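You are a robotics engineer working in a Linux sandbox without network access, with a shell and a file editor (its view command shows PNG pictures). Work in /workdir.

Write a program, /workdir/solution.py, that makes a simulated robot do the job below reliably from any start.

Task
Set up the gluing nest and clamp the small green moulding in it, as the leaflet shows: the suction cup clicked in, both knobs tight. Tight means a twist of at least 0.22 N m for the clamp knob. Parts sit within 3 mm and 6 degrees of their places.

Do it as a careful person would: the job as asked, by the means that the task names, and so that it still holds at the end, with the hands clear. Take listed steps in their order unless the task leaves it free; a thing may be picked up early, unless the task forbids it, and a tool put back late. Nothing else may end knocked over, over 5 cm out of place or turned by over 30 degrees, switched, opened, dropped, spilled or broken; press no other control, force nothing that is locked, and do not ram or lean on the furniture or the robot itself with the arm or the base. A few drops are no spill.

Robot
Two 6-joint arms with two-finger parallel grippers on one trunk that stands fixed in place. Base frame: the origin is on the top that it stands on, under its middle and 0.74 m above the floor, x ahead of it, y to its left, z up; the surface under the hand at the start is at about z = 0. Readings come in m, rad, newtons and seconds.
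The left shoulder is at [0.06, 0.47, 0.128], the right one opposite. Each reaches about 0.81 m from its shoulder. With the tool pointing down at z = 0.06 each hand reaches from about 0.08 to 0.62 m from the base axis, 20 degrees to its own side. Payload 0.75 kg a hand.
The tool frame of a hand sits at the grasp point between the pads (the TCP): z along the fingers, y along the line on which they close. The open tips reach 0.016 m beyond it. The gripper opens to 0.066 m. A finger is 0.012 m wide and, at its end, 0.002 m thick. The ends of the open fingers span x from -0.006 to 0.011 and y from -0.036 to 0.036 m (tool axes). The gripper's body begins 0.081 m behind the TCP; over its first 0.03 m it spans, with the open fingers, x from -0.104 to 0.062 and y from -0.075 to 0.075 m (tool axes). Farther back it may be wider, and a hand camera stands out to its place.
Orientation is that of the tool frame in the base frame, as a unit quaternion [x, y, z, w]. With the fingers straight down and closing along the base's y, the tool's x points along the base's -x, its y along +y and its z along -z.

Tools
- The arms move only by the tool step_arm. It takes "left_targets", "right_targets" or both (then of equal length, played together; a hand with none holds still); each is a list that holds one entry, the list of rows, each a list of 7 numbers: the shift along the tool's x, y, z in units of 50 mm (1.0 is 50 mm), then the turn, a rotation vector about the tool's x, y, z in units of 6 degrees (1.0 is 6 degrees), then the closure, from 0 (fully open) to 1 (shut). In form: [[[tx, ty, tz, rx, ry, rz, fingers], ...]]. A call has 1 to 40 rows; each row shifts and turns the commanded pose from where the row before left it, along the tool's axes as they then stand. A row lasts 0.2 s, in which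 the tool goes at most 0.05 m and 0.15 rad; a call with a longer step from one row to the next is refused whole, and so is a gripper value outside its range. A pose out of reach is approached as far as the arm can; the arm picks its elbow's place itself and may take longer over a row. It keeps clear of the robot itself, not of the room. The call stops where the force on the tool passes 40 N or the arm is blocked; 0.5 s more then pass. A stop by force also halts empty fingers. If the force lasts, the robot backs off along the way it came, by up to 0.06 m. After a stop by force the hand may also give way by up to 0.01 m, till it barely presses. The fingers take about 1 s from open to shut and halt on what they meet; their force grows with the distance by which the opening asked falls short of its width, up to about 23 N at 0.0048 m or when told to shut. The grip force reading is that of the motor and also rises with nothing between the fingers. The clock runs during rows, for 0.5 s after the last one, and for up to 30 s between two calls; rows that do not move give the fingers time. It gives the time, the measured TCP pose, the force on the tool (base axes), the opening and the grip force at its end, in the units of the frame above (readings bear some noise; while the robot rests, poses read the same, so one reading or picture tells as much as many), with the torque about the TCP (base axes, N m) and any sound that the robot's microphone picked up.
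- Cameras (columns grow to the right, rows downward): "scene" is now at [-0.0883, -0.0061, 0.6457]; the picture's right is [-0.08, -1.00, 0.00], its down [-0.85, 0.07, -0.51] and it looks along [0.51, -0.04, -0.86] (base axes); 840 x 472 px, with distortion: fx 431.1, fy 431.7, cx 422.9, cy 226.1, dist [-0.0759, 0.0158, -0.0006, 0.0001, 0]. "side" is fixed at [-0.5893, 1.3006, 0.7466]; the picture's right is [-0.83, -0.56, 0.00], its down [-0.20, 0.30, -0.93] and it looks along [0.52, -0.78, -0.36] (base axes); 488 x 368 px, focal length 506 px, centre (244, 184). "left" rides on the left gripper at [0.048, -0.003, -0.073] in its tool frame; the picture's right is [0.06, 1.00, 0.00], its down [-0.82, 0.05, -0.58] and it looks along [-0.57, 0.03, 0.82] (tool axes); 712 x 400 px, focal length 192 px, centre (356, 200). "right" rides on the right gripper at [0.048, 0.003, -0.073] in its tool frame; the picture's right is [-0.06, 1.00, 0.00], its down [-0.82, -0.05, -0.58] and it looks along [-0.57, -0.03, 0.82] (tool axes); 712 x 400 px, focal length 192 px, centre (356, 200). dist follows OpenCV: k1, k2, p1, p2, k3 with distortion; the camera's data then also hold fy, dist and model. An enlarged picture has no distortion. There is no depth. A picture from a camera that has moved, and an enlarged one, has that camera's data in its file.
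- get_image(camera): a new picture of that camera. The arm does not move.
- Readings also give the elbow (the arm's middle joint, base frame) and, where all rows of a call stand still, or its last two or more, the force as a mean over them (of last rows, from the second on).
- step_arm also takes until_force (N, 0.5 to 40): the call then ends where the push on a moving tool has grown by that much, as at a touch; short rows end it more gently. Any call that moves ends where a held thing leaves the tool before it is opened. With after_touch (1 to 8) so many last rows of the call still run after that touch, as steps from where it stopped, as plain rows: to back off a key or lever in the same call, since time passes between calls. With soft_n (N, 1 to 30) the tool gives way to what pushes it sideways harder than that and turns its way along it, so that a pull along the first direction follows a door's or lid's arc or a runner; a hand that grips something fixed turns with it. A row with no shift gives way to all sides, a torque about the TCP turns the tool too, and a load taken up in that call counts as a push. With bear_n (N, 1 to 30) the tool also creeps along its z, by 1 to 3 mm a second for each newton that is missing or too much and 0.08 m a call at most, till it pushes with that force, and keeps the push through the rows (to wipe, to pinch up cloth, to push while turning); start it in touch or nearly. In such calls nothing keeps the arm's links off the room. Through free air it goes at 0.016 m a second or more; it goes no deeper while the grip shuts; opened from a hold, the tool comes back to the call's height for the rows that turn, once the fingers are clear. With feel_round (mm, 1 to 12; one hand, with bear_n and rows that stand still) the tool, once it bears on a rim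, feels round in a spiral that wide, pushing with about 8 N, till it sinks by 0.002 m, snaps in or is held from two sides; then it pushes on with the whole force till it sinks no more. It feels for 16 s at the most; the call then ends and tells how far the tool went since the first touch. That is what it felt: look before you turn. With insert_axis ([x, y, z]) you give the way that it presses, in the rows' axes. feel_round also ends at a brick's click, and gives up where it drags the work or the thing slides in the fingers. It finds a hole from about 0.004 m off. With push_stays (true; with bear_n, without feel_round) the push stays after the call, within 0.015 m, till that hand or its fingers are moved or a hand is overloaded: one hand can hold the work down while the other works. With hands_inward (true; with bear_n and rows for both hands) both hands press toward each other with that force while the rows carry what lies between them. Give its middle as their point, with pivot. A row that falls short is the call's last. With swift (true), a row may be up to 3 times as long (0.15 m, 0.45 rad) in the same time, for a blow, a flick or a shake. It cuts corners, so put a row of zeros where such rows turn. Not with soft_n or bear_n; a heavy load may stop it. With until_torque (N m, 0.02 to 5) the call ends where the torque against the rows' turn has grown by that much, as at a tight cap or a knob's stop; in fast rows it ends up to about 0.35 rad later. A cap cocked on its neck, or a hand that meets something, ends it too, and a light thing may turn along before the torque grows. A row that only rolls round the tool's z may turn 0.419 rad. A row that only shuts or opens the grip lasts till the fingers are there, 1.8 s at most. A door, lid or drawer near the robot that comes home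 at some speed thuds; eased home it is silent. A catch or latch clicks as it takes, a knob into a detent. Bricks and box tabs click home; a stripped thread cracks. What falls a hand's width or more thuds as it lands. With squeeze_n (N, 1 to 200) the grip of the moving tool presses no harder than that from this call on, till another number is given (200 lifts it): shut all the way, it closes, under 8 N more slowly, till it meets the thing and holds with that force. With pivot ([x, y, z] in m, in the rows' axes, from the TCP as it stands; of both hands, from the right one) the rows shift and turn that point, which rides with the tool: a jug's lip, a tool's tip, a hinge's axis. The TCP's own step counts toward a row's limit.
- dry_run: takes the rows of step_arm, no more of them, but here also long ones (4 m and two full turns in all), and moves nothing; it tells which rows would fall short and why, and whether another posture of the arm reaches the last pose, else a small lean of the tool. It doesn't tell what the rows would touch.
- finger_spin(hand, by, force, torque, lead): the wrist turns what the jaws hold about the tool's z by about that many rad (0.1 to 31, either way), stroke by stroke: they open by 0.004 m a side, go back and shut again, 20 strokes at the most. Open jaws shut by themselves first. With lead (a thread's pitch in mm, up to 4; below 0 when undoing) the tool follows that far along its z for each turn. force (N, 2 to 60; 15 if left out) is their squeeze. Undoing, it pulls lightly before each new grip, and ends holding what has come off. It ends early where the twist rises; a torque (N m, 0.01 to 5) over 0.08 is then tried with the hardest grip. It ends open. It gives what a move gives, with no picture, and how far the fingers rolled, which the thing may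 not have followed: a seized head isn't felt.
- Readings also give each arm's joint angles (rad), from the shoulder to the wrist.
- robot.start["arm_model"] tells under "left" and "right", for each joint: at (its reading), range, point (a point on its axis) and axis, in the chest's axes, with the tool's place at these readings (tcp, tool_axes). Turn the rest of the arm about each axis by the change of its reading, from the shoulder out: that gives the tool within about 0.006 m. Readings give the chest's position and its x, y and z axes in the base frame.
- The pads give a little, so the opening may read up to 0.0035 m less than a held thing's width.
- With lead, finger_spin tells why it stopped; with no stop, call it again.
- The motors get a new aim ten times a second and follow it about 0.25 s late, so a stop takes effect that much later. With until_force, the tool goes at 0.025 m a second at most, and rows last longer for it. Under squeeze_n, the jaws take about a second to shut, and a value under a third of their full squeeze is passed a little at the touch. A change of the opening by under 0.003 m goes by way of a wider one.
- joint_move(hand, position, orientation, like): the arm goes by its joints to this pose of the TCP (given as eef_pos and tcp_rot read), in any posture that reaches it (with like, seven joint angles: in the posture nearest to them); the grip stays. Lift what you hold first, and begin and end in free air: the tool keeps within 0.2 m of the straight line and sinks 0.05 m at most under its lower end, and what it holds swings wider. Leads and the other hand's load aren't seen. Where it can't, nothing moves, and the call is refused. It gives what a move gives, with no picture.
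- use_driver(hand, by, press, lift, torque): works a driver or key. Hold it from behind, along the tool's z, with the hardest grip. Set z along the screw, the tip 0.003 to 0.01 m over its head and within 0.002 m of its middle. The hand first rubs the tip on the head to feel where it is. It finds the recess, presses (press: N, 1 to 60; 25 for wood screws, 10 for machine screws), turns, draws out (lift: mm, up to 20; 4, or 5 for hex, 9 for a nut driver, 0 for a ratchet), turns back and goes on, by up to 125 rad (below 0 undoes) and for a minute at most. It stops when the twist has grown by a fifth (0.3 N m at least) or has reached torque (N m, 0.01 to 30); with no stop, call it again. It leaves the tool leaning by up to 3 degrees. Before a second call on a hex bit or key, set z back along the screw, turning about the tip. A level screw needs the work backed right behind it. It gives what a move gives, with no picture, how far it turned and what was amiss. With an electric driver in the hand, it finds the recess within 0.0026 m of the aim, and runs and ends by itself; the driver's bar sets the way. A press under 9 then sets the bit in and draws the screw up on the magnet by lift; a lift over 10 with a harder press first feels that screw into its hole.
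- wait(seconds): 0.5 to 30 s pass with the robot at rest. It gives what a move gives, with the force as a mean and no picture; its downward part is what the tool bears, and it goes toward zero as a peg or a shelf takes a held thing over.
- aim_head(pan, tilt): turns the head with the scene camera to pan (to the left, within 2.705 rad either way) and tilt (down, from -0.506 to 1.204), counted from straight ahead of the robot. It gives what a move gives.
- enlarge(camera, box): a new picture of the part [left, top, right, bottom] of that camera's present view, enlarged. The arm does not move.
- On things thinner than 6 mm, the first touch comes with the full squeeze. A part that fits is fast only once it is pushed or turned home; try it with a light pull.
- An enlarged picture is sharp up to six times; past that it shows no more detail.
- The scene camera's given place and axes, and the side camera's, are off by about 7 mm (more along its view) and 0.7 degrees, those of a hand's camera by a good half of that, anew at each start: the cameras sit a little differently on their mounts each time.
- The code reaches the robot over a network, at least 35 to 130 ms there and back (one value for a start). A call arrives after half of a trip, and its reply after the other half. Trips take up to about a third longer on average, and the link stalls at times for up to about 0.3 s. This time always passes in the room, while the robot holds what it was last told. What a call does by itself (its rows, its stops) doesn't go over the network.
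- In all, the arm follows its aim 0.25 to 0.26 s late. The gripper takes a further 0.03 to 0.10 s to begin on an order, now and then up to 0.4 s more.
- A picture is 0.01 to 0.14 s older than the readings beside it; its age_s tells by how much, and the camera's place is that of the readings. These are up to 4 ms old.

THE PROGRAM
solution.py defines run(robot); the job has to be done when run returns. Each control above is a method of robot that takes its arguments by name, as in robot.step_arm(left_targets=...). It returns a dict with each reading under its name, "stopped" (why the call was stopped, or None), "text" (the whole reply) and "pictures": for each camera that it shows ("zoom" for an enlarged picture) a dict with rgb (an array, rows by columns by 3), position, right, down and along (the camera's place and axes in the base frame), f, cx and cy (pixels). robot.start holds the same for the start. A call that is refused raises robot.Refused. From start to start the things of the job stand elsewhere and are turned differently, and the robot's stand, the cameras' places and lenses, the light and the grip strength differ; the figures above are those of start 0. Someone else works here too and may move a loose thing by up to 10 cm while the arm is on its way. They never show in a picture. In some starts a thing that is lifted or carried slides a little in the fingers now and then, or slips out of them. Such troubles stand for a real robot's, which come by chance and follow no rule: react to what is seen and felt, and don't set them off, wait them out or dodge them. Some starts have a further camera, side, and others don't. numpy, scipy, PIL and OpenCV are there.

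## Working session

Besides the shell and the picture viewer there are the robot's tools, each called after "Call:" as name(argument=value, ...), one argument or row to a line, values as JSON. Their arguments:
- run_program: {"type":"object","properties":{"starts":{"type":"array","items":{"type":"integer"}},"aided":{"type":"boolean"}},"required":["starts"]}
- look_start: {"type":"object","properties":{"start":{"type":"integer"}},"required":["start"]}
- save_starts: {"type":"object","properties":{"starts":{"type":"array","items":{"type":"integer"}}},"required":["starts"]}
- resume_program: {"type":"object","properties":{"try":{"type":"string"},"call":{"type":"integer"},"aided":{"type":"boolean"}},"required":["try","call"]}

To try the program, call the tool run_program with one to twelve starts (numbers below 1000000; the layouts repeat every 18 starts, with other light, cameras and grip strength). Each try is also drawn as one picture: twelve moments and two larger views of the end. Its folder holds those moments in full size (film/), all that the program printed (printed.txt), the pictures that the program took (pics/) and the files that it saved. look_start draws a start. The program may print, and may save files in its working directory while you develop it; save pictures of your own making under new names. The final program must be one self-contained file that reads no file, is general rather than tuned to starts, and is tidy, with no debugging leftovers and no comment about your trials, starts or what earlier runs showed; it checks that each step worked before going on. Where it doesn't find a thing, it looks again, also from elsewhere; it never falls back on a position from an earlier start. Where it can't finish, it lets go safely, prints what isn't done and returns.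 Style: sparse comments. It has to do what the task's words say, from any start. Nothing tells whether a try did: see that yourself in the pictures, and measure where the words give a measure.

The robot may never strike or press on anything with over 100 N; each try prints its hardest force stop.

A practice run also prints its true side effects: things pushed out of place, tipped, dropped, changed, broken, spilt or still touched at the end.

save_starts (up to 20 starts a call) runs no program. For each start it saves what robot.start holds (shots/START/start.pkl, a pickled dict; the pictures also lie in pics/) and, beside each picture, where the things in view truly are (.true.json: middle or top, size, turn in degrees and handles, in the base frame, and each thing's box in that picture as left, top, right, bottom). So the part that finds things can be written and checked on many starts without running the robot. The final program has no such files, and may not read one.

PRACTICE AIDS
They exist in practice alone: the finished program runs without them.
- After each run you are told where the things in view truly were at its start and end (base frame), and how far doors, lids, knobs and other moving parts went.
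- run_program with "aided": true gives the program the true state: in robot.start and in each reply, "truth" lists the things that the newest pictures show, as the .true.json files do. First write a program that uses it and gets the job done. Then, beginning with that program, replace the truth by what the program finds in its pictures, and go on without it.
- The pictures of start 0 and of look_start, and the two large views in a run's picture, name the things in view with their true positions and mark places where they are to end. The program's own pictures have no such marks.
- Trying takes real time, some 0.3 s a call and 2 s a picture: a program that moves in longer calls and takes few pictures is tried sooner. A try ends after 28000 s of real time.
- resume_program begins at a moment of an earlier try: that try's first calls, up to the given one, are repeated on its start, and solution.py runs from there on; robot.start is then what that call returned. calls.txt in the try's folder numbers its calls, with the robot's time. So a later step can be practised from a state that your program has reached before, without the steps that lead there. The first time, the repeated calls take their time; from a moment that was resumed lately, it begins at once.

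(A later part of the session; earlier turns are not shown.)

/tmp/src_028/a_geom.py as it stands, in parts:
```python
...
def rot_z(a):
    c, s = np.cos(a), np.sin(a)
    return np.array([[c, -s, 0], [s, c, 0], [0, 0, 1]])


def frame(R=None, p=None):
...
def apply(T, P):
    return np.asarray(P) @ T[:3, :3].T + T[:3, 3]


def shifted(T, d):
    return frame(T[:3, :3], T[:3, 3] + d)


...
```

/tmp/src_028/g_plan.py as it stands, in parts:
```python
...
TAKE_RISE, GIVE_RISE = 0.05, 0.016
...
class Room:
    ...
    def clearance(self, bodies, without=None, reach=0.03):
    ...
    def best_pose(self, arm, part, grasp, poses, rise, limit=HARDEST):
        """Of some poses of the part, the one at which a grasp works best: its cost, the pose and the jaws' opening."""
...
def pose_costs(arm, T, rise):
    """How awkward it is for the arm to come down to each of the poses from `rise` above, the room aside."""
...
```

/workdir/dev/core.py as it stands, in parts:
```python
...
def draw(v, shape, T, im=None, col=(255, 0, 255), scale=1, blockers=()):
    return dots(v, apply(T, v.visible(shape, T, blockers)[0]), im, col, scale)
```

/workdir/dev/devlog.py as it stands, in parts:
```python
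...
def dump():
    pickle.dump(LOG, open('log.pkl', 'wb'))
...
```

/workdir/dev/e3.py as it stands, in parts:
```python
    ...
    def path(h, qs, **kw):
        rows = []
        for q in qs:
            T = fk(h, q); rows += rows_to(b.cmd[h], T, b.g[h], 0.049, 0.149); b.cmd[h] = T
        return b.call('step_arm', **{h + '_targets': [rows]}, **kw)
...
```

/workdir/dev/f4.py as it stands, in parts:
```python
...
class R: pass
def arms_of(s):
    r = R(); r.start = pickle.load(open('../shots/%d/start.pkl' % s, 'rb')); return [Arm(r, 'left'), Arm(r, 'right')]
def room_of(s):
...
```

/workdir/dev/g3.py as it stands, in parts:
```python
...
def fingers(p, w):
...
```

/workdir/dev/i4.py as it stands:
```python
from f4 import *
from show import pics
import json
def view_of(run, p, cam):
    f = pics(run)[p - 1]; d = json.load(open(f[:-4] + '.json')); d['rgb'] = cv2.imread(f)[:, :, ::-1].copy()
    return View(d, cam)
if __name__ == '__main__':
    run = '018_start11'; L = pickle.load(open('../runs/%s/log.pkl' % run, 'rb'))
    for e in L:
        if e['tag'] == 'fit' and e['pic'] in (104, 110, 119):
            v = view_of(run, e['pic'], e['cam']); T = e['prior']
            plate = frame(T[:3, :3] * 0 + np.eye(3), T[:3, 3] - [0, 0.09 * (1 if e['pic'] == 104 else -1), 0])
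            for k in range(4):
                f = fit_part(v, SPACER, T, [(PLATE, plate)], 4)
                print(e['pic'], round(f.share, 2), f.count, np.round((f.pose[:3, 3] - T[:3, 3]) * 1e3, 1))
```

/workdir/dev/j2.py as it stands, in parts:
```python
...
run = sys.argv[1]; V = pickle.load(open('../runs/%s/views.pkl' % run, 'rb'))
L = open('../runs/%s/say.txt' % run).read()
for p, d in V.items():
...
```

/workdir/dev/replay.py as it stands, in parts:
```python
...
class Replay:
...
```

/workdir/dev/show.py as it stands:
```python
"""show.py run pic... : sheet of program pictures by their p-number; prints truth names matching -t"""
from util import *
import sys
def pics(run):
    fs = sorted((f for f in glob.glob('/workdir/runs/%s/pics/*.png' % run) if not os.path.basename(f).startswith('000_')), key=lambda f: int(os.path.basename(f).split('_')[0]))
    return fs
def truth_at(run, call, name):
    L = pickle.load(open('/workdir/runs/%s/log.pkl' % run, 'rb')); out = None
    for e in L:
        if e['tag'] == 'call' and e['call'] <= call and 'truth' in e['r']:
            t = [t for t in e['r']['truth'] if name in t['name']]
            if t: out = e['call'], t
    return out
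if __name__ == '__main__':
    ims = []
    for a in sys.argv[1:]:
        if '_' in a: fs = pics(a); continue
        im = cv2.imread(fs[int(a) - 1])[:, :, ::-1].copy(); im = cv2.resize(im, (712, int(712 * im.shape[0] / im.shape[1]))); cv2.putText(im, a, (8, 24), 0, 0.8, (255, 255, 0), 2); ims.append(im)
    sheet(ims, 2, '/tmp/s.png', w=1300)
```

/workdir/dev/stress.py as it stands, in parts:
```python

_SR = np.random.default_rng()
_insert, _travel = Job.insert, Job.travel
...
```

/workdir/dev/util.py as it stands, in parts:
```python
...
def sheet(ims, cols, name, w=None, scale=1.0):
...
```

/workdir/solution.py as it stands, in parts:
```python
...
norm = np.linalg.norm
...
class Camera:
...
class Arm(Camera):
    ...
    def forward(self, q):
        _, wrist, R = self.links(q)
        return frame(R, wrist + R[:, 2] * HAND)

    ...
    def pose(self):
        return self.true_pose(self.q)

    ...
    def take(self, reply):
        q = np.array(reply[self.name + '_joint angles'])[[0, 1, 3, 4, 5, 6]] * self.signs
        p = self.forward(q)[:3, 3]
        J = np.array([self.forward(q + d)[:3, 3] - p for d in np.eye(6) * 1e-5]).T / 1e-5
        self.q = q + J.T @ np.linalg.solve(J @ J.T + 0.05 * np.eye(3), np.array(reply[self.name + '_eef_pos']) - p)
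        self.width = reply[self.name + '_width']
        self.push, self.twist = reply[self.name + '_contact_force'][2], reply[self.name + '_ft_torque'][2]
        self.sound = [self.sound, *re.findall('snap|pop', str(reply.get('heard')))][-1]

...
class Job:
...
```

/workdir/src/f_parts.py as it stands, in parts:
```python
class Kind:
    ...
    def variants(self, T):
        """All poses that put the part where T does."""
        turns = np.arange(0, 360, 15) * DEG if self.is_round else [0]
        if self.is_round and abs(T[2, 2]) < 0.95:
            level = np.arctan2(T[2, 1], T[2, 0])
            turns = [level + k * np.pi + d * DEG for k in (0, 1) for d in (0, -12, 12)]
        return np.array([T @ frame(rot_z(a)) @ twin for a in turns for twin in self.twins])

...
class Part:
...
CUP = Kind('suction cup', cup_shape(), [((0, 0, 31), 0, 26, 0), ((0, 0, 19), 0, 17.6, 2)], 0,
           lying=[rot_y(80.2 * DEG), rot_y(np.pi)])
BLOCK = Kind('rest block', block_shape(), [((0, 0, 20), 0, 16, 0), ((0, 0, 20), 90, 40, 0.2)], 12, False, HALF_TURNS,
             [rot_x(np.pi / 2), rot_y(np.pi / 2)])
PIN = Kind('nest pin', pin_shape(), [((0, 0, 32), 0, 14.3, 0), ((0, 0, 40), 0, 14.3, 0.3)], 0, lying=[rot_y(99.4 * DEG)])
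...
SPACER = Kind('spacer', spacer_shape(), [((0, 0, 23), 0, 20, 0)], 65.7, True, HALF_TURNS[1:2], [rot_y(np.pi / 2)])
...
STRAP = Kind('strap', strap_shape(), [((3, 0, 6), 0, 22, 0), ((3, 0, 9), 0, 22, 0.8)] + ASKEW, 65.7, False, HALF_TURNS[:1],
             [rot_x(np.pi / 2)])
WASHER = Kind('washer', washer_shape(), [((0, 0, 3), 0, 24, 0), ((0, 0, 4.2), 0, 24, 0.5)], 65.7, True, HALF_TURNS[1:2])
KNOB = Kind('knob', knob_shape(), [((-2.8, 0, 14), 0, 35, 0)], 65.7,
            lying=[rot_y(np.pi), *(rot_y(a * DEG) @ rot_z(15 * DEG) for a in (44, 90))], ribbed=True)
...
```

```bash
cd /workdir/dev; python3 - <<'EOF'
from show import *
for c in (280, 300, 1472):
    print(truth_at('030_start5', c, 'pin')[0], [(t['centre'], t.get('tilt')) for t in truth_at('030_start5', c, 'pin')[1]])
EOF
grep -E "^ *[0-9.]+ c(27[6-9]|28[0-9]|29[0-9]) " ../runs/030_start5/say.txt | cut -c1-110; python3 show.py 030_start5 105 418 173 1057
```

```text
280 [([0.08, 0.182, 0.01], 99), ([0.381, -0.009, 0.021], 135), ([0.511, 0.319, 0.028], 0)]
300 [([0.08, 0.182, 0.01], 99), ([0.381, -0.009, 0.021], 135), ([0.511, 0.319, 0.028], 0)]
1472 [([0.246, -0.045, 0.033], 0), ([0.382, -0.01, 0.021], 135), ([0.33, -0.045, 0.033], 0)]
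 522.9 c276 p104 TROUBLE advance stress
 522.9 c276 p104 TROUBLE examine the nest pin is not in the hand
 522.9 c276 p104 HUNT ['nest pin'] [ 0.33 -0.04  0.03]
 524.5 c279 p106 seed nest pin [ 428. -260.] 0.23 0.31 50 [ 1.   -0.52]
 524.5 c280 p107 seed nest pin [ 420. -184.] 0.16 0.29 50 [-0.17 15.09]
 524.5 c281 p108 seed nest pin [300. 146.] 0.16 0.37 34 [-0.07 33.4 ]
 524.5 c282 p109 seed nest pin [248. -42.] 0.13 0.55 67 [1.   2.08]
 524.5 c282 p109 HUNT ['nest pin'] [ 0.25 -0.05  0.03]
 535.5 c285 p111 seed nest pin [ -6. -80.] 0.30 0.39 49 [1.   0.63]
 535.5 c286 p112 seed nest pin [ 436. -182.] 0.27 0.33 43 [-0.15 25.59]
 535.5 c287 p113 seed nest pin [330. -62.] 0.12 0.39 48 [1.   7.26]
 535.5 c288 p114 seed nest pin [ 416. -198.] 0.10 0.35 45 [-0.16 14.76]
 535.5 c289 p115 seed nest pin [ 216. -122.] 0.10 0.34 50 [ 1.   19.19]
 535.5 c290 p116 seed nest pin [ 378. -120.] 0.10 0.30 47 [ 1.   20.04]
 535.5 c290 p116 HUNT ['nest pin'] None
 550.2 c293 p118 seed nest pin [404. -14.] 0.42 0.34 45 [0.86 2.16]
 550.2 c294 p119 seed nest pin [ 426. -186.] 0.22 0.37 57 [1.   0.03]
 550.2 c295 p120 seed nest pin [416. 184.] 0.21 0.39 37 [-0.16 14.53]
 550.2 c296 p121 seed nest pin [ 424. -258.] 0.20 0.32 50 [ 1.  -0.1]
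 550.2 c297 p122 seed nest pin [414. 340.] 0.18 0.66 29 [-0.01  7.96]
 550.2 c298 p123 seed nest pin [414. 230.] 0.18 0.34 26 [-0.16 14.77]
 550.2 c298 p123 HUNT ['nest pin'] [ 0.23 -0.    0.02]
```

View /tmp/s.png

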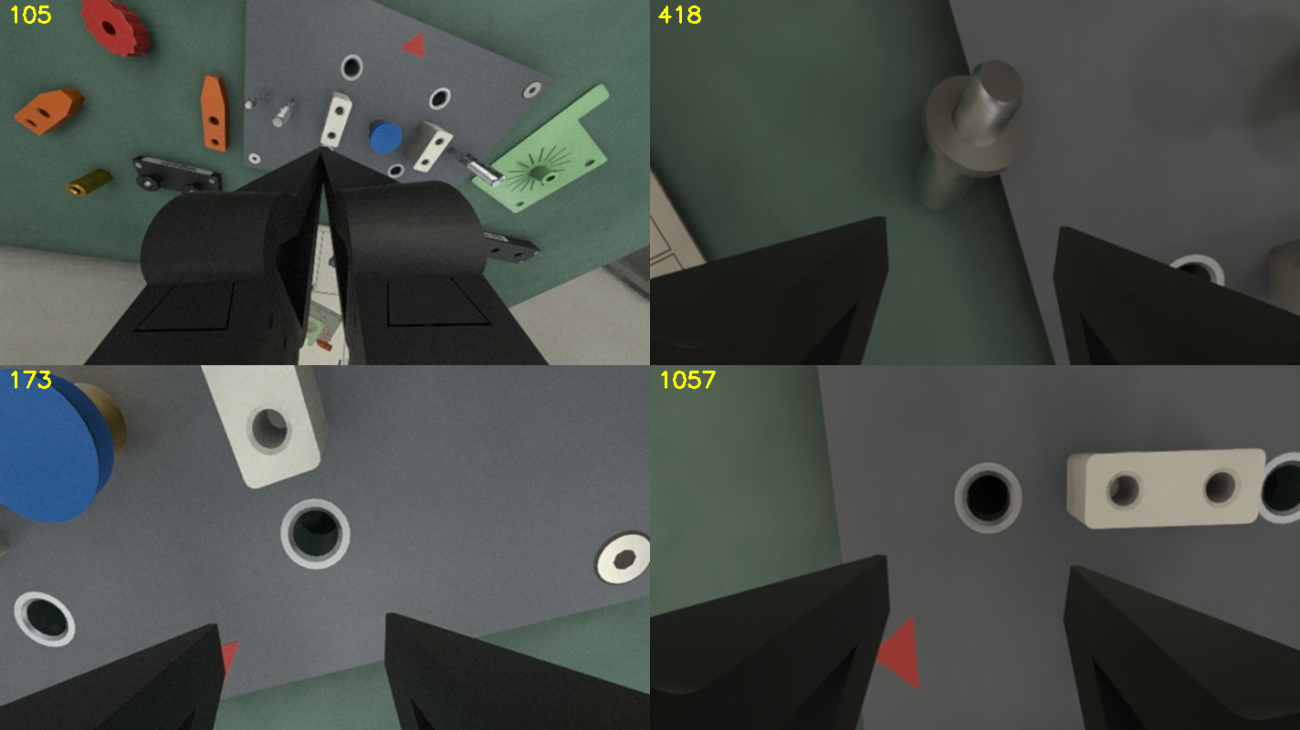

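```bash
cd /workdir/dev; for n in 9 8 4; do echo == $n; grep -E "STRESS|TROUBLE|PLAN|sight|seed" ../runs/030_start$n/say.txt | cut -c1-125 | uniq -f3 | tail -13; done; python3 - <<'EOF'
from show import *
for run, name in (('030_start9', 'block'), ('030_start8', 'block'), ('030_start4', 'strap')):
    print(run, [(t['centre'], t.get('tilt')) for t in truth_at(run, 9999, name)[1]])
for c in (365, 380, 400): print(c, [(t['centre'], t.get('tilt'), t.get('turn')) for t in truth_at('030_start4', c, 'mould')[1]])
EOF
cat replay.py j1.py | head -70
```

```text
== 9
 206.4 c124 p54 seed rest block [356. -98.] 0.26 0.52 44 [ 0.01 27.66]
 206.4 c125 p55 seed rest block [362. 184.] 0.22 0.65 83 [-0.01 27.94]
 206.4 c126 p56 seed rest block [262. 182.] 0.17 0.30 18 [-0.   27.92]
 206.4 c127 p57 seed rest block [420. 182.] 0.17 0.68 88 [-0.01 40.71]
 206.4 c128 p58 seed rest block [380.  88.] 0.17 0.80 92 [ 0.   40.07]
 206.4 c128 p58 PLAN rest block left 4.30 from [370.39  78.86  40.1 ] direct tilt 39.89 open 32.00
 230.8 c130 p59   sight rest block 0.78 110 [1.04 1.5 ] z 40.84 -0.01
 245.1 c139 p60 STRESS DROP rest block [-37.51  88.56 119.15]
 248.8 c141 p60 TROUBLE advance stress
 248.8 c141 p60 TROUBLE examine the rest block is not in the hand
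 253.3 c144 p62 seed rest block [270. 166.] 0.12 0.74 91 [ 0.08 26.56]
 259.1 c147 p64 seed rest block [390. -48.] 0.15 0.84 87 [ 0.01 36.05]
 259.1 c147 p64 TROUBLE advance no grasp was found for the rest block
== 8
 435.7 c231 p81 PLAN rest block left 7.21 from [256.39  27.4   27.78] direct tilt 40.56 open 56.00
 462.5 c234 p82   sight rest block 0.76 60 [0.87 0.62] z 27.42 -0.00
 473.3 c242 p83 TROUBLE advance the rest block cannot be set down as it is held
 491.3 c252 p84 PLAN rest block left 5.23 from [ 60. 180.   8.] direct tilt 40.00 open 56.00
 500.4 c254 p85   sight rest block 0.76 91 [1.01 1.08] z 7.66 0.00
 511.2 c262 p86 TROUBLE advance the rest block cannot be set down as it is held
 529.6 c271 p87 PLAN rest block left 5.41 from [ 60. 180.   8.] direct tilt 40.00 open 56.00
 540.7 c273 p88   sight rest block 0.87 132 [0.75 0.34] z 8.01 -0.00
 572.3 c294 p93   sight rest block 0.82 125 [0.66 0.4 ] z 19.83 1.00
 572.3 c294 p93 PLAN rest block right 4.86 from [ 201.97 -193.61   27.81] direct tilt 41.29 open 56.00
 583.8 c297 p94   sight rest block 0.57 62 [18.01 88.64] z 20.73 0.02
 583.8 c297 p94 TROUBLE advance the rest block lies otherwise than planned
 583.8 c297 p94 TROUBLE advance no grasp was found for the rest block
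== 4
 621.1 c375 p122 TROUBLE advance stress
 621.1 c375 p122 TROUBLE examine the strap is not in the hand
 630.5 c379 p124 seed strap [420.  80.] 0.52 0.83 121 [ 1.  -0.2]
 630.5 c379 p124 PLAN strap left 1.79 from [414.76  62.78   5.8 ] direct tilt 0.67 open 38.00
 637.3 c381 p125   sight strap 0.94 153 [0.78 0.42] z 0.52 1.00
 673.5 c408 p130   sight strap 0.92 124 [0.64 0.5 ] z 55.42 1.00
 673.5 c408 p130 PLAN strap right 0.97 from [ 338.94 -426.3     6.19] direct tilt 0.35 open 38.00
 682.9 c411 p131   sight strap 0.97 156 [1.06 0.28] z 13.04 -1.00
 697.7 c419 p132 STRESS DROP strap [  17.94 -109.24  137.18]
 701.0 c421 p132 TROUBLE advance stress
 701.0 c421 p132 TROUBLE examine the strap is not in the hand
 709.7 c424 p134 seed strap [ 362. -162.] 0.37 0.87 81 [-0.   11.58]
 709.7 c424 p134 TROUBLE advance no grasp was found for the strap
030_start9 [([0.285, 0.328, 0.011], 90), ([0.452, -0.023, 0.02], 90)]
030_start8 [([0.238, -0.002, 0.036], 0), ([0.073, -0.016, 0.016], 0)]
030_start4 [([0.288, 0.086, 0.061], 0), ([0.38, -0.171, 0.011], 90)]
365 [([0.302, 0.0, 0.062], 0, None)]
380 [([0.321, 0.006, 0.064], 1, None)]
400 [([0.318, 0.007, 0.062], 0, None)]
"""replay.py run [last call]: replays a run's own solution.py on its log; writes runs/RUN/views.pkl (camera pose + room per picture)"""
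import sys, os, pickle, json, types, cv2, numpy as np
from show import pics
class Stop(BaseException): pass
class Refused(Exception): pass
class Replay:
    Refused = Refused
    def __init__(s, run, last):
        s.calls = [e for e in pickle.load(open('../runs/%s/log.pkl' % run, 'rb')) if e['tag'] == 'call']
        s.start = pickle.load(open('../shots/%s/start.pkl' % run.split('start')[1], 'rb'))
        s.fs, s.k, s.p, s.last = pics(run), 0, 0, last
    def __getattr__(s, name):
        def f(**kw):
            if s.k >= min(s.last, len(s.calls)): raise Stop()
            e = s.calls[s.k]; s.k += 1
            if e['a'][0] != name or name == 'enlarge' and e['kw'] != kw: print('diverged at', s.k, name, kw, e['kw']); raise Stop()
            r = dict(e['r'])
            if e['pic'] > s.p:
                s.p += 1; f = s.fs[s.p - 1]; d = json.load(open(f[:-4] + '.json')); d['rgb'] = cv2.imread(f)[:, :, ::-1].copy()
                r['pictures'] = {'zoom' if name == 'enlarge' else kw.get('camera', 'scene'): d}
            return r
        return f
def replay(run, last=10 ** 6):
    m = types.ModuleType('sol'); exec(compile(open('../runs/%s/solution.py' % run).read(), 'sol', 'exec'), m.__dict__)
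    m.say = m.note = m.dump = lambda *a, **k: None; m.Spy = lambda r: r
    robot, views, jobs = Replay(run, last), {}, []
    look, init = m.Camera.look, m.Job.__init__
    def job_init(j, r): init(j, r); jobs.append(j)
    def spy_look(c, *a):
        v = look(c, *a); j = jobs[0]; room = j.room
        views[robot.p] = dict(cam=c.name, pose=v.pose.copy(), wide=not a, call=robot.k,
            arms=[dict(q=x.q.copy(), errors=x.errors.copy(), width=x.width, lens=x.lens, cov=x.cov.copy(), closure=x.closure) for x in j.arms],
            room=room and ([T for _, T in room.stands], room.furniture[0][1], room.table, [(p.kind.name, p.pose.copy(), p.seat is not None) for p in room.parts]),
            load=j.load and (j.load[0].kind.name, j.load[1].copy()))
        return v
    m.Camera.look, m.Job.__init__ = spy_look, job_init
    try: m.run(robot)
    except Stop: pass
    pickle.dump(views, open('../runs/%s/views.pkl' % run, 'wb')); print(run, 'replayed to call', robot.k, 'picture', robot.p)
if __name__ == '__main__':
    replay(sys.argv[1], *map(int, sys.argv[2:]))
from i4 import *
def state(run, p):
    V = pickle.load(open('../runs/%s/views.pkl' % run, 'rb'))[p]
    arms = arms_of(int(run.split('start')[1]))
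    for a, d in zip(arms, V['arms']): a.__dict__.update(d)
    st, leaf, table, parts = V['room']; room = Room(st[0], st[1], st[2], leaf, table)
    for n, T, seated in parts: room.parts.append(Part(KINDS[n], T)); room.parts[-1].seat = 1 if seated else None
    eye = {a.name: a for a in arms}.get(V['cam'])
    return room, arms, eye, view_of(run, p, V['pose']), V
if __name__ == '__main__':
    ims = []
    for p in (37, 150, 205):
        room, arms, eye, v, V = state('023_start18', p)
        chart = Chart(v, cells_in(room.table))
        mask = np.ones(v.size[::-1], np.uint8)
        for shape, T in room.furniture + eye.blockers(): v.blot(mask, shape, T, 4 * MM)
        im = v.rgb.copy(); im[mask == 0] = im[mask == 0] * [1, 0.6, 0.6]
        ims.append(dots(v, room.table, im, r=60))
        ground = cells_in(room.table) & chart.seen & chart.free_of(room.furniture + eye.blockers(), 4 * MM)
        im = v.sample(v.rgb, chart.uv); im[~ground] //= 2; im[chart.tinted(PIN) & ground] = 255, 0, 255
        ims.append(cv2.resize(im[250:400, 400:667][::-1, ::-1], (712, 400), interpolation=cv2.INTER_NEAREST))
        i, j = ((v.ground(v.pixel(np.array([[0.61, 0.268, 0.02]])), 0) - CELLS[0, 0])[0, :2] / CELL).astype(int)
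        print(p, v.pose[:3, 3], chart.red[i-3:i+4, j], chart.light[i-3:i+4, j], chart.blue[i-3:i+4, j], room.table)
    sheet(ims, 2, '/tmp/s.png', w=1400)
```

```bash
cd /workdir/dev
cat > m1.py <<'EOF'
"""m1.py run last: replay, recording every identify() -> runs/RUN/ids.pkl and views.pkl"""
import replay as R, sys, types, pickle, numpy as np
run, last = sys.argv[1], int(sys.argv[2])
m = types.ModuleType('sol'); exec(compile(open('../runs/%s/solution.py' % run).read().replace('_SR = np.random.default_rng()', '_SR = FAKE'), 'sol', 'exec'), m.__dict__) if False else None
src = open('../runs/%s/solution.py' % run).read()
exec(compile(src, 'sol', 'exec'), m.__dict__)
m.say = m.note = m.dump = lambda *a, **k: None; m.Spy = lambda r: r
robot, views, jobs, ids = R.Replay(run, last), {}, [], []
robot.start = dict(robot.start, truth=[])
drops = {int(l.split()[1][1:]) for l in open('../runs/%s/say.txt' % run) if 'STRESS DROP' in l}
class Fake:
    def random(s): return 0 if robot.k + 1 in drops or robot.k + 2 in drops else 1
    def choice(s, over):
        import inspect
        f = inspect.currentframe().f_back.f_locals; arm, path = f['arm'], f['path']
        c = min(d for d in drops if d > robot.k); p = np.array(robot.calls[c - 1]['r'][arm.name + '_eef_pos'])
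        return min(over, key=lambda k: np.linalg.norm(arm.forward(path[k - 1])[:3, 3] - p))
m._SR = Fake()
look, init, identify = m.Camera.look, m.Job.__init__, m.identify
def job_init(j, r): init(j, r); jobs.append(j)
def spy_look(c, *a):
    v = look(c, *a); j = jobs[0]; room = j.room
    views[robot.p] = dict(cam=c.name, pose=v.pose.copy(), wide=not a, call=robot.k,
        arms=[dict(q=x.q.copy(), errors=x.errors.copy(), width=x.width, lens=x.lens, cov=x.cov.copy(), closure=x.closure) for x in j.arms],
        room=room and ([T for _, T in room.stands], room.furniture[0][1], room.table, [(p.kind.name, p.pose.copy(), p.seat is not None) for p in room.parts]),
        load=j.load and (j.load[0].kind.name, j.load[1].copy()))
    return v
def spy_identify(room, view, kind, groups, blockers, mm, part=None):
    fit = identify(room, view, kind, groups, blockers, mm, part)
    ids.append(dict(p=robot.p, call=robot.k, kind=kind.name, pose=fit.pose, share=fit.share, count=fit.count, mm=mm, part=part and room.parts.index(part)))
    return fit
m.Camera.look, m.Job.__init__, m.identify = spy_look, job_init, spy_identify
try: m.run(robot)
except R.Stop: pass
pickle.dump(views, open('../runs/%s/views.pkl' % run, 'wb')); pickle.dump(ids, open('../runs/%s/ids.pkl' % run, 'wb')); print(run, 'replayed to call', robot.k, 'picture', robot.p)
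EOF
export OMP_NUM_THREADS=1
(for a in "9 999" "8 999" "4 999" "2 999" "3 330"; do set -- $a; python3 m1.py 030_start$1 $2; done > /tmp/m1a.txt 2>&1 &) ; (for a in "5 460" "0 450" "11 500" "6 280"; do set -- $a; python3 m1.py 030_start$1 $2; done > /tmp/m1b.txt 2>&1 &); cat ../src/b_shape.py; cat i4.py | head -30; cat core.py
```

```text
class Shape:
    """Edges and solids of a thing. Sizes are given in mm, with z as its main axis."""

    def __init__(self):
        self.curves, self.flanks, self.rounds, self.hulls, self.bores, self.skin = [], [], [], [], [], []

    def circle(self, x, y, z, r, n=24):
        a = np.linspace(0, 2 * np.pi, n, endpoint=False) + 0.1 * r
        c, s, o = np.cos(a), np.sin(a), np.zeros(n)
        self.curves.append((np.c_[x + r * c, y + r * s, o + z] * MM, np.c_[-s, c, o]))
        return self

    def line(self, a, b, n):
        a, b = np.array(a, float), np.array(b, float)
        u = (np.arange(n)[:, None] + 0.5) / n
        self.curves.append(((a + u * (b - a)) * MM, np.tile((b - a) / norm(b - a), (n, 1))))
        return self

    def outline(self, poly, z, corner, gap):
        poly = np.array(poly, float)
        for a, b in zip(poly, np.roll(poly, -1, 0)):
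            d = (b - a) / norm(b - a) * corner
            self.line((*(a + d), z), (*(b - d), z), max(3, int(norm(b - a) / gap)))
        return self

    def flank(self, x, y, a, b, n):
        """The outline of a cone between the (radius, height) pairs a and b."""
        u = (np.arange(n) + 0.5) / n
        (r0, z0), (r1, z1) = a, b
        sizes = np.c_[np.tile([x, y], (n, 1)), r0 + u * (r1 - r0), z0 + u * (z1 - z0)] * MM
        self.flanks.append(np.c_[sizes, np.full(n, (r1 - r0) / (z1 - z0))])
        return self

    def lathe(self, x, y, profile, gap=6.0):
        for (r0, z0), (r1, z1) in zip(profile, profile[1:]):
            if z1 > z0:
                self.rounds.append(np.array([x, y, r0, z0, r1, z1]) * MM)
                rings = []
                for u in np.linspace(0, 1, int((z1 - z0) / gap) + 2):
                    r = r0 + u * (r1 - r0)
                    a = np.linspace(0, 2 * np.pi, max(4, int(r * 7 / gap)), endpoint=False)
                    rings.append(np.c_[x + r * np.cos(a), y + r * np.sin(a), a * 0 + z0 + u * (z1 - z0)] * MM)
                self.skin.append(np.vstack(rings))
        return self

    def loft(self, low, high, gap=7.0):
        """The convex solid between two polygons in space."""
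        low, high = np.array(low, float) * MM, np.array(high, float) * MM
        middle = np.r_[low, high].mean(0)
        faces = [low[:3], high[:3]] + [(a, b, c) for a, b, c in zip(low, np.roll(low, -1, 0), high)]
        normals = np.array([np.cross(b - a, c - a) for a, b, c in faces])
        points = np.array([f[0] for f in faces])
        normals *= (np.sign(((points - middle) * normals).sum(1)) / norm(normals, axis=1))[:, None]
        self.hulls.append((normals, (normals * points).sum(1)))
        rings = np.linspace(low, high, int(norm(high - low, axis=1).max() / (gap * MM)) + 2)
        self.skin.append(np.vstack([np.linspace(a, b, int(norm(b - a) / (gap * MM)) + 1, endpoint=False)
                                    for ring in rings for a, b in zip(ring, np.roll(ring, -1, 0))]))
        return self

    def prism(self, poly, z0, z1, gap=7.0):
        return self.loft([(*p, z0) for p in poly], [(*p, z1) for p in poly], gap)

    def box(self, x0, x1, y0, y1, z0, z1, gap=7.0):
        return self.prism([(x0, y0), (x1, y0), (x1, y1), (x0, y1)], z0, z1, gap)

    def hole(self, x, y, z0, z1, r, mouth, depth=1.25):
        """A through hole with chamfered mouths."""
        for z, d in ((z0, depth), (z1, -depth)):
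            self.circle(x, y, z, mouth, 20).circle(x, y, z + d, r, 16)
        profile = [(mouth, z0 - 1), (mouth, z0), (r, z0 + depth), (r, z1 - depth), (mouth, z1), (mouth, z1 + 1)]
        self.bores.append((x * MM, y * MM, np.array(profile) * MM))
        return self

    def finish(self):
        self.points = np.vstack(self.skin)
        self.rounds = np.reshape(self.rounds, (-1, 6))
        self.middle = (self.points.min(0) + self.points.max(0)) / 2
        self.radius = norm(self.points - self.middle, axis=1).max()
        self.low, self.high = self.points.min(0) - MM, self.points.max(0) + MM
        return self

    def distance(self, P):
        """A lower bound of the distance from the solids, below zero inside. Holes count as filled."""
        d = np.full(len(P), 1.0)
        if len(self.rounds):
            x, y, r0, z0, r1, z1 = self.rounds.T[:, :, None]
            r = r0 + np.clip((P[:, 2] - z0) / (z1 - z0), 0, 1) * (r1 - r0)
            d = np.maximum(np.hypot(P[:, 0] - x, P[:, 1] - y) - r, np.maximum(z0 - P[:, 2], P[:, 2] - z1)).min(0)
        for normals, offsets in self.hulls:
            d = np.minimum(d, (normals @ P.T - offsets[:, None]).max(0))
        return d

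    def hides(self, P, eye, grow=-0.15 * MM):
        """Which of the points P this shape hides from the eye."""
        ray = eye - P
        length = norm(ray, axis=1)
        ray /= length[:, None]
        with np.errstate(divide='ignore', invalid='ignore'):
            a, b = (self.low - grow - P) / ray, (self.high + grow - P) / ray
        enter, leave = np.maximum(np.fmin(a, b).max(1), 0.5 * MM), np.minimum(np.fmax(a, b).min(1), length)
        crossing = np.flatnonzero(leave > enter)
        hidden = np.zeros(len(P), bool)
        if len(crossing):
            t = enter[crossing, None] + (leave - enter)[crossing, None] * np.linspace(0, 1, 36) ** 1.5
            Q = (P[crossing, None] + t[..., None] * ray[crossing, None]).reshape(-1, 3)
            inside = np.flatnonzero(self.distance(Q) < grow)
            for x, y, profile in self.bores:
                z = Q[inside, 2]
                r = np.interp(z, profile[:, 1], profile[:, 0], 0, 0)
                inside = inside[np.hypot(Q[inside, 0] - x, Q[inside, 1] - y) > r - grow]
            hidden[crossing[inside // t.shape[1]]] = True
        return hidden

    def edges(self, eye):
        """Points and tangents of the edges that may be seen from the eye."""
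        P, T = [np.vstack(a) for a in zip(*self.curves)]
        if self.flanks:
            x, y, r, z, k = np.vstack(self.flanks).T
            c = (r - k * (z - eye[2])) / np.maximum(np.hypot(eye[0] - x, eye[1] - y), 1e-6)
            seen = np.abs(c) < 0.97
            for side in (1, -1):
                a = np.arctan2(eye[1] - y, eye[0] - x) + side * np.arccos(np.clip(c, -1, 1))
                P = np.vstack([P, np.c_[x + r * np.cos(a), y + r * np.sin(a), z][seen]])
                T = np.vstack([T, np.c_[k * np.cos(a), k * np.sin(a), np.ones(len(a))][seen]])
        return P, T
from f4 import *
from show import pics
import json
def view_of(run, p, cam):
    f = pics(run)[p - 1]; d = json.load(open(f[:-4] + '.json')); d['rgb'] = cv2.imread(f)[:, :, ::-1].copy()
    return View(d, cam)
if __name__ == '__main__':
    run = '018_start11'; L = pickle.load(open('../runs/%s/log.pkl' % run, 'rb'))
    for e in L:
        if e['tag'] == 'fit' and e['pic'] in (104, 110, 119):
            v = view_of(run, e['pic'], e['cam']); T = e['prior']
            plate = frame(T[:3, :3] * 0 + np.eye(3), T[:3, 3] - [0, 0.09 * (1 if e['pic'] == 104 else -1), 0])
            for k in range(4):
                f = fit_part(v, SPACER, T, [(PLATE, plate)], 4)
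                print(e['pic'], round(f.share, 2), f.count, np.round((f.pose[:3, 3] - T[:3, 3]) * 1e3, 1))
import glob as _g, os as _o
for _f in sorted(_g.glob('/workdir/src/[a-y]_*.py')): exec(compile(open(_f).read(), _f, 'exec'))
from util import load, sheet, runlog, json, pickle, glob
np.set_printoptions(precision=4, suppress=True, linewidth=170)
def dots(v, P, im=None, col=(255, 0, 255), scale=1, r=14):
    if im is None: im = cv2.resize(v.rgb, None, fx=scale, fy=scale, interpolation=cv2.INTER_CUBIC)
    for u in (v.pixel(P) + 0.5) * scale - 0.5:
        if abs(u).max() < 5000: cv2.circle(im, (int(u[0] * 16), int(u[1] * 16)), r, col, -1, cv2.LINE_AA, 4)
    return im
def draw(v, shape, T, im=None, col=(255, 0, 255), scale=1, blockers=()):
    return dots(v, apply(T, v.visible(shape, T, blockers)[0]), im, col, scale)
```

```bash
cd /workdir; sed -n '1,200p' src/d_models.py | grep -v '^$' | cut -c1-170 | sed -n '1,45p;112,150p'
```

```text
# The things, measured in mm. A part's origin is the middle of its lower end.
PLATE_TOP = 20 * MM
def plate_shape():
    s = Shape().box(-85, 85, -135, 135, -20, -0.1, 40).outline([(-85, -135), (85, -135), (85, 135), (-85, 135)], 0, 5, 5)
    s.outline([(-66, 12.2), (-66, -12.2), (-80.2, 0)], 0.2, 1, 2.5)
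    for sx, sy in itertools.product((1, -1), (1, -1)):
        s.circle(42 * sx, 45 * sy, 0, 9.5, 30).hole(42 * sx, 45 * sy, -30, 0, 6.25, 7.25, 1.5)
        s.circle(72 * sx, 122 * sy, 1, 6.5).circle(11 * sx, 48 * sy, 12, 1.8, 10)
        s.lathe(11 * sx, 48 * sy, [(3, 0), (3, 10.8), (1.8, 12)]).flank(11 * sx, 48 * sy, (2.9, 2), (2.9, 8), 3)
    for side in (1, -1):
        s.lathe(0, 90 * side, [(3.9, 0), (3.9, 64.5), (3, 65.7)]).circle(0, 90 * side, 65.7, 3, 16)
        s.lathe(0, 115 * side, [(3, 0), (3, 48.2), (1.8, 49.4)]).circle(0, 115 * side, 49.4, 1.8, 12)
        s.flank(0, 90 * side, (3.87, 5), (3.87, 62), 20).flank(0, 115 * side, (3, 5), (3, 44), 14)
    return s.circle(0, 0, 0, 8.5, 30).hole(0, 0, -30, 0, 5.2, 6.2, 1.5).finish()
def turned_shape(profile, rims, flanks):
    s = Shape().lathe(0, 0, profile)
    for r, z in rims:
        s.circle(0, 0, z, r, 30 if r > 6 else 16)
    for a, b, n in flanks:
        s.flank(0, 0, a, b, n)
    return s
def pin_shape():
    profile = [(4.2, 0), (6, 1.8), (6, 15), (12, 15), (12, 18), (7.15, 18), (7.15, 47.2), (4.15, 47.2), (4.15, 53.3), (1.2, 57.3)]
    rims = [(4.2, 0), (12, 15), (12, 18), (7.15, 18), (7.15, 47.2), (4.15, 47.2), (1.2, 57.3)]
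    flanks = [((6, 2), (6, 14), 6), ((7.15, 19), (7.15, 46), 16), ((4.15, 48), (4.15, 53), 4), ((4.15, 53.3), (1.2, 57.3), 4)]
    return turned_shape(profile, rims, flanks).finish()
def cup_shape():
    profile = [(2.9, 0), (4.9, 2), (4.9, 12.2), (8.8, 12.2), (8.8, 26.6), (12.5, 31), (8.8, 35.3), (14, 42.4), (14, 43.5)]
    rims = [(2.9, 0), (8.8, 12.2), (8.8, 26.6), (12.5, 31), (14, 43.5)]
    flanks = [((4.9, 3), (4.9, 11.5), 6), ((8.8, 13), (8.8, 25.6), 8)]
    return turned_shape(profile, rims, flanks + [(a, b, 4) for a, b in zip(profile[4:7], profile[5:8])]).finish()
def spacer_shape():
    s = turned_shape([(10, 0), (10, 35)], [(9.85, 0.15), (9.85, 34.85)], [((10, 1), (10, 34), 17)])
    return s.hole(0, 0, 0, 35, 4.45, 5.7).finish()
def washer_shape():
    profile = [(11.5, 0), (12, 0.5), (12, 4.5), (11.5, 5)]
    return turned_shape(profile, profile, []).hole(0, 0, 0, 5, 4.35, 5.1, 0.85).finish()
def block_shape():
    poly = [(-20, -8), (20, -8), (20, 8), (-20, 8)]
    s = Shape().prism([(-20, -6.5), (-18.5, -8), (18.5, -8), (20, -6.5), (20, 6.5), (18.5, 8), (-18.5, 8), (-20, 6.5)], 0, 32)
    s.outline(poly, 0, 2, 2.5).outline(poly, 32, 2, 2.5)
    for x, y in poly:
        s.flank(x - 2.5 * np.sign(x), y - 2.5 * np.sign(y), (2.5, 2), (2.5, 30), 10)
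    return s.hole(-11, 0, 0, 32, 3.3, 4.6).hole(11, 0, 0, 32, 3.3, 4.6).finish()
def strap_shape():
    return s.finish()
def fingertip_edges(opening):
    s = Shape()
    for side in (1, -1):
        y = opening / MM / 2
        s.line((-1.2, side * y, 16), (6.8, side * y, 16), 8)
        for corner, slope, length in (((7.8, y + 1.8), (0.19, 0.47), 30), ((-2.2, y), (-0.355, 0.1), 45)):
            a, d = np.array([corner[0], side * corner[1], 16]), np.array([slope[0], side * slope[1], -1])
            s.line(a + d, a + d * length, 20)
    return s.box(0, 1, 0, 1, -90, -89).finish()
PLATE, RACK, HOLDER, LEAFLET, PALM = plate_shape(), rack_shape(), holder_shape(), leaflet_shape(), palm_shape()
FINGERS = {side: finger_shape(side) for side in (1, -1)}
WALL = Shape().box(0, 50, -900, 900, 0, 700, 2000).box(-68, 0, -900, 900, 238, 300, 2000).finish()
POST, KEEP_OUT = post_shape(20).lathe(0, 0, [(52, 0), (52, 42), (38, 42), (38, 92)], 20).finish(), keep_out_shape()
ARM_BASE = Shape().lathe(0, 0, [(108, 0), (108, 25), (75, 25), (75, 130)], 25).box(-200, 0, -60, 60, 0, 70, 40).finish()
PINCH = np.array([2.8, 0, 13]) * MM
FULL_OPENING = 66 * MM
```

```bash
cd /workdir/dev; cat f4.py | head -50; sed -n '/^def post_shape/,/^def fingertip/p;/^def palm_shape/,/^$/p;/^def keep_out/,/^$/p' ../src/d_models.py | head -50; cat /tmp/m1a.txt /tmp/m1b.txt
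```

```text
from f1 import *
import os
KINDS = {k.name: k for k, _ in STEPS}
class R: pass
def arms_of(s):
    r = R(); r.start = pickle.load(open('../shots/%d/start.pkl' % s, 'rb')); return [Arm(r, 'left'), Arm(r, 'right')]
def room_of(s):
    px, py = plate_xy(s); P = frame(p=[px, py, PLATE_TOP]); tr = truth(s)
    leaf = next(t for t in tr if t['name'] == 'leaflet'); F = raised(P, -PLATE_TOP)
    room = Room(P, F @ seat(140, 270, 0), F @ seat(140, -220, 0), frame(rot_z((leaf['yaw'] + 90) * DEG), [leaf['centre'][0] - 0.094, leaf['centre'][1], 0]), apply(F, [(-0.4, -0.58, 0), (0.403, -0.58, 0), (0.403, 0.58, 0), (-0.4, 0.58, 0)]))
    seen = []
    if os.path.exists('room%d.pkl' % (s % 18 + 18)):
        st, _, _, seen = pickle.load(open('room%d.pkl' % (s % 18 + 18), 'rb')); seen = [(n, P @ inv(st[0]) @ T) for n, T in seen]
    for t in tr:
        kind = next((k for k, _ in STEPS if k.name in t['name']), None)
        if kind is None: continue
        c = np.array(t['centre']); m = [T for n, T in seen if n == kind.name and norm(apply(T, kind.shape.middle) - c) < 0.012]
        if m: T = m[0]
        else:
            T = frame(rot_z((t['yaw'] + (90 if kind is BLOCK else 0)) * DEG)) @ kind.rests[1 if t['tilt'] > 45 else 0]
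            T = shifted(T, np.r_[(c - apply(T, kind.shape.middle))[:2], t['foot_top_z'][0] if t['tilt'] < 10 else 0])
        room.parts.append(Part(kind, T))
    return room
def park(arm): return frame(DOWN, [0.25, 0.5 * arm.side, 0.25])
def go(room, arm, T, load=None):
    try: path = room.route(arm, T, load)
    except Trouble as e: print('    NO ROUTE', arm.name, arm.pose[:3, 3], arm.q, '->', T[:3, 3], arm.joints_for(T), load and load[0].kind.name); path = []
    arm.q = arm.joints_for(T); return len(path)
if __name__ == '__main__':
  for s in [int(a) for a in sys.argv[1:]]:
    t0 = time.time(); room, arms = room_of(s), arms_of(s); out = []; rows = 0; busy = None
    for a in arms: a.q = a.joints_for(park(a))
    for kind, seats in STEPS:
        for st in seats:
            goal = room.plate @ st; rise = kind.entry - st[2, 3] + GIVE_RISE
            for k in range(4):
                plan = room.next_move(arms, [p for p in room.parts if p.kind is kind and p.seat is None], goal, rise)
                if plan is None: out.append('\n   NONE %s' % kind.name); break
                arm, part = plan.arm, plan.part; direct = plan.goal is goal; T = plan.start @ plan.grasp.pose
                if busy not in (None, arm): rows += go(room, busy, park(busy))
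                busy = arm; arm.closure = 1 - plan.opening / FULL_OPENING; arm.width = plan.opening; rows += go(room, arm, raised(T, TAKE_RISE))
                _, G, rel = room.best_pose(arm, part, plan.grasp, kind.variants(plan.goal), rise if direct else GIVE_RISE)
                arm.closure = 1; arm.width = plan.grasp.width; G = G @ plan.grasp.pose
                rows += go(room, arm, raised(G, rise if direct else GIVE_RISE), (part, inv(plan.grasp.pose)))
                part.pose = plan.goal; arm.q = arm.joints_for(raised(G, max(rise, 0.05))); arm.width = rel
                if plan.cost > 2.5 or not direct: out.append('%s%s %s %.1f t%.0f/%.0f o%.0f' % (kind.name.split()[-1], '' if direct else '>via(%.0f,%.0f,%.1f)' % (*plan.goal[:2, 3] * 1e3, plan.goal[2, 2]), arm.name[0], plan.cost, np.degrees(np.arccos(-T[2, 2].clip(-1, 1))), np.degrees(np.arccos(-G[2, 2].clip(-1, 1))), (plan.opening - plan.grasp.width) * 1e3))
                if direct: part.seat = st; break
    print(s, 'secs %.0f rows %d' % (time.time() - t0, rows), '; '.join(out), flush=True)
def post_shape(half):
    return Shape().loft(*([(x * half - back, y * half, z) for x, y in ((-1, -1), (1, -1), (1, 1), (-1, 1))]
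                          for back, z in ((0, 85), (160, 530))), 40)


def keep_out_shape():
def keep_out_shape():
    """The room round its own body that the robot keeps its hands out of."""
    """The room round its own body that the robot keeps its hands out of."""
    s = post_shape(30).lathe(0, 0, [(52, 0), (52, 88)], 200)
    s = post_shape(30).lathe(0, 0, [(52, 0), (52, 88)], 200)
    for y in (470, -470):
    for y in (470, -470):
        s.lathe(60, y, [(123, 0), (123, 89), (64, 89), (64, 130)], 200)
        s.lathe(60, y, [(123, 0), (123, 89), (64, 89), (64, 130)], 200)
    return s.finish()
    return s.finish()



def finger_shape(side):
    """A finger in the tool frame, with the jaws shut."""
    sections = [(-2.2, 7.8, 0, 1.8, 16), (-22, 18.5, 5.6, 28, -40), (-30, 29, 7, 30, -55), (-24, 22, 7, 32, -81)]
    rings = [[(a, side * c, z), (b, side * c, z), (b, side * d, z), (a, side * d, z)] for a, b, c, d, z in sections]
    s = Shape().loft(rings[0], rings[1], 5).loft(rings[1], rings[2], 10).loft(rings[2], rings[3], 12)
    s.halo = 0.7 * MM
    return s.finish()


def palm_shape():
def palm_shape():
    s = Shape().box(-38, 32, -75, 75, -115, -81, 12).box(-38, 32, -26, 26, -215, -115, 20).box(41, 63, -13, 13, -94, -72, 10)
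    s = Shape().box(-38, 32, -75, 75, -115, -81, 12).box(-38, 32, -26, 26, -215, -115, 20).box(41, 63, -13, 13, -94, -72, 10)
    mount = [(-60, -108), (-96, -92), (-107, -120), (-77, -142), (-38, -137)]
    mount = [(-60, -108), (-96, -92), (-107, -120), (-77, -142), (-38, -137)]
    s.loft([(x, -23, z) for x, z in mount], [(x, 23, z) for x, z in mount], 12)
    s.loft([(x, -23, z) for x, z in mount], [(x, 23, z) for x, z in mount], 12)
    s.lathe(0, 0, [(48, -240), (48, -160)], 15)
    s.lathe(0, 0, [(48, -240), (48, -160)], 15)
    s.halo = 2 * MM
    s.halo = 2 * MM
    return s.finish()
    return s.finish()



def fingertip_edges(opening):
```

```bash
cd /workdir/dev; cat > m2.py <<'EOF'
"""m2.py layout kindname rest: where on the table has a loose part no first grasp?"""
from f4 import *
s = int(sys.argv[1]); room, arms = room_of(s), arms_of(s)
def can_take(room, arms, part):
    kind = part.kind; starts = kind.variants(part.pose)
    held = np.array([g.pose for g in kind.grasps])[:, None]
    for arm in arms:
        c = pose_costs(arm, starts @ held, TAKE_RISE).min(1)
        for k in np.argsort(c):
            if c[k] > 11: break
            if room.best_pose(arm, part, kind.grasps[k], starts, TAKE_RISE, 11)[1] is not None: return True
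    return False
if __name__ == '__main__':
    rng = np.random.default_rng(1); px, py = room.plate[:2, 3]
    for kind, r in ((SPACER, 1), (PIN, 1), (BLOCK, 1), (STRAP, 0), (KNOB, 1), (WASHER, 0), (CUP, 1)):
        bad, n, t0 = [], 0, time.time()
        while n < 40:
            xy = [px + rng.uniform(-0.25, 0.22), py + rng.uniform(-0.3, 0.3)]
            T = frame(rot_z(rng.uniform(0, 6.3)), [*xy, 0]) @ shifted(kind.rests[r], -apply(kind.rests[r], kind.centre) * [1, 1, 0])
            part = Part(kind, T); room.parts = [part]
            if room.clearance([part.body], part) < 0: continue
            n += 1
            if not can_take(room, arms, part): bad.append('(%.0f,%.0f gap %.0f)' % ((xy[0] - px) * 1e3, (xy[1] - py) * 1e3, room.clearance([part.body], part) * 1e3))
        print(kind.name, len(bad), 'of', n, ' '.join(bad), '%.0f s' % (time.time() - t0), flush=True)
    print('plate', px, py)
EOF
OMP_NUM_THREADS=1 timeout 500 python3 m2.py 8; cat /tmp/m1a.txt /tmp/m1b.txt
```

```text
spacer 0 of 40  0 s
nest pin 0 of 40  1 s
rest block 2 of 40 (171,-137 gap 0) (-147,60 gap 19) 1 s
strap 0 of 40  1 s
knob 0 of 40  1 s
washer 0 of 40  5 s
suction cup 0 of 40  0 s
plate 0.238 -0.05
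```

```bash
cd /workdir/dev; sleep 400; cat /tmp/m1a.txt /tmp/m1b.txt
```

```text
Stopped: no grasp was found for the rest block. Not fitted: rest block, rest block, nest pin, nest pin, nest pin, moulding, spacer, spacer, strap, strap, washer, washer, knob, knob.
030_start9 replayed to call 147 picture 64
Stopped: no grasp was found for the rest block. Not fitted: rest block, nest pin, nest pin, nest pin, moulding, spacer, spacer, strap, strap, washer, washer, knob, knob.
030_start8 replayed to call 298 picture 94
Stopped: no grasp was found for the strap. Not fitted: strap, washer, washer, knob, knob.
030_start4 replayed to call 425 picture 134
Stopped: no strap was found. Not fitted: strap, washer, washer, knob, knob.
030_start2 replayed to call 574 picture 211
030_start3 replayed to call 330 picture 114
030_start5 replayed to call 460 picture 251
030_start0 replayed to call 450 picture 140
```

```bash
cd /workdir/dev; cat /tmp/m1b.txt; cat > m3.py <<'EOF'
"""recorded identify results vs truth"""
from j1 import *
RUNS = ['030_start%d' % n for n in (9, 8, 4, 2, 3, 5, 0, 11, 6) if os.path.exists('../runs/030_start%d/ids.pkl' % n)]
def truths(run):
    L = pickle.load(open('../runs/%s/log.pkl' % run, 'rb'))
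    return [(e['call'], e['r']['truth']) for e in L if e['tag'] == 'call' and 'truth' in e['r']]
def cases(run):
    tr = dict(truths(run))
    for d in pickle.load(open('../runs/%s/ids.pkl' % run, 'rb')):
        kind = KINDS[d['kind']]; c = apply(d['pose'], kind.shape.middle)
        near = [(norm(np.array(t['centre']) - c), t) for k in (d['call'], d['call'] - 1) for t in tr.get(k, []) if kind.name in t['name']]
        d['err'], d['true'] = min(near, key=lambda x: x[0]) if near else (1, None)
        d['merit'] = d['share'] * min(d['count'] / 45, 1); d['run'] = run
        yield d
if __name__ == '__main__':
    C = [d for run in RUNS for d in cases(run)]
    pickle.dump(C, open('cases.pkl', 'wb'))
    for name in KINDS:
        g = [d['merit'] for d in C if d['kind'] == name and d['err'] < 0.009]; b = [d['merit'] for d in C if d['kind'] == name and d['err'] >= 0.009]
        print(name, 'true', len(g), np.percentile(g, [0, 5, 25, 50]).round(2) if g else '', 'false', len(b), np.sort(b)[::-1][:14].round(2))
    bad = [d for d in C if d['err'] >= 0.009 and d['merit'] > 0.6]
    ims = []
    for d in bad[:24]:
        V = pickle.load(open('../runs/%s/views.pkl' % d['run'], 'rb'))[d['p']]; v = view_of(d['run'], d['p'], V['pose'])
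        im = cv2.resize(draw(v, KINDS[d['kind']].shape, d['pose'], r=36), (712, 400)); cv2.putText(im, '%s p%d %s %.2f e%.0f' % (d['run'][9:], d['p'], d['kind'], d['merit'], d['err'] * 1e3), (8, 34), 0, 1.2, (255, 255, 0), 3); ims.append(im)
    sheet(ims, 4, '/tmp/s.png', w=1600); print(len(bad))
EOF
OMP_NUM_THREADS=1 python3 m3.py
```

```text
030_start5 replayed to call 460 picture 251
030_start0 replayed to call 450 picture 140
030_start11 replayed to call 500 picture 149
030_start6 replayed to call 280 picture 103
suction cup true 26 [0.86 0.87 0.92 0.95] false 19 [1.   1.   1.   1.   1.   0.98 0.98 0.98 0.98 0.98 0.98 0.96 0.95 0.94]
rest block true 37 [0.56 0.73 0.79 0.85] false 73 [0.98 0.98 0.97 0.97 0.94 0.94 0.93 0.93 0.93 0.92 0.91 0.91 0.91 0.9 ]
nest pin true 48 [0.34 0.51 0.77 0.85] false 252 [0.96 0.95 0.95 0.95 0.95 0.94 0.93 0.92 0.92 0.92 0.92 0.92 0.91 0.91]
moulding true 9 [0.79 0.8  0.83 0.86] false 10 [0.97 0.92 0.91 0.9  0.9  0.89 0.86 0.85 0.85 0.85]
spacer true 18 [0.78 0.83 0.85 0.9 ] false 20 [0.99 0.99 0.98 0.97 0.93 0.92 0.92 0.9  0.9  0.9  0.9  0.89 0.88 0.88]
strap true 21 [0.89 0.91 0.95 0.96] false 16 [0.97 0.97 0.97 0.96 0.96 0.95 0.94 0.94 0.94 0.93 0.93 0.93 0.92 0.92]
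washer true 14 [0.75 0.76 0.78 0.81] false 13 [0.85 0.85 0.84 0.83 0.83 0.79 0.76 0.72 0.29 0.18 0.18 0.17 0.08]
knob true 11 [0.72 0.72 0.74 0.75] false 8 [0.81 0.79 0.77 0.77 0.77 0.76 0.75 0.74]Traceback (most recent call last):
  File "/workdir/dev/m3.py", line 25, in <module>
    im = cv2.resize(draw(v, KINDS[d['kind']].shape, d['pose'], r=36), (712, 400)); cv2.putText(im, '%s p%d %s %.2f e%.0f' % (d['run'][9:], d['p'], d['kind'], d['merit'], d['err'] * 1e3), (8, 34), 0, 1.2, (255, 255, 0), 3); ims.append(im)
                    ~~~~^^^^^^^^^^^^^^^^^^^^^^^^^^^^^^^^^^^^^^^^^^^^
TypeError: draw() got an unexpected keyword argument 'r'
```

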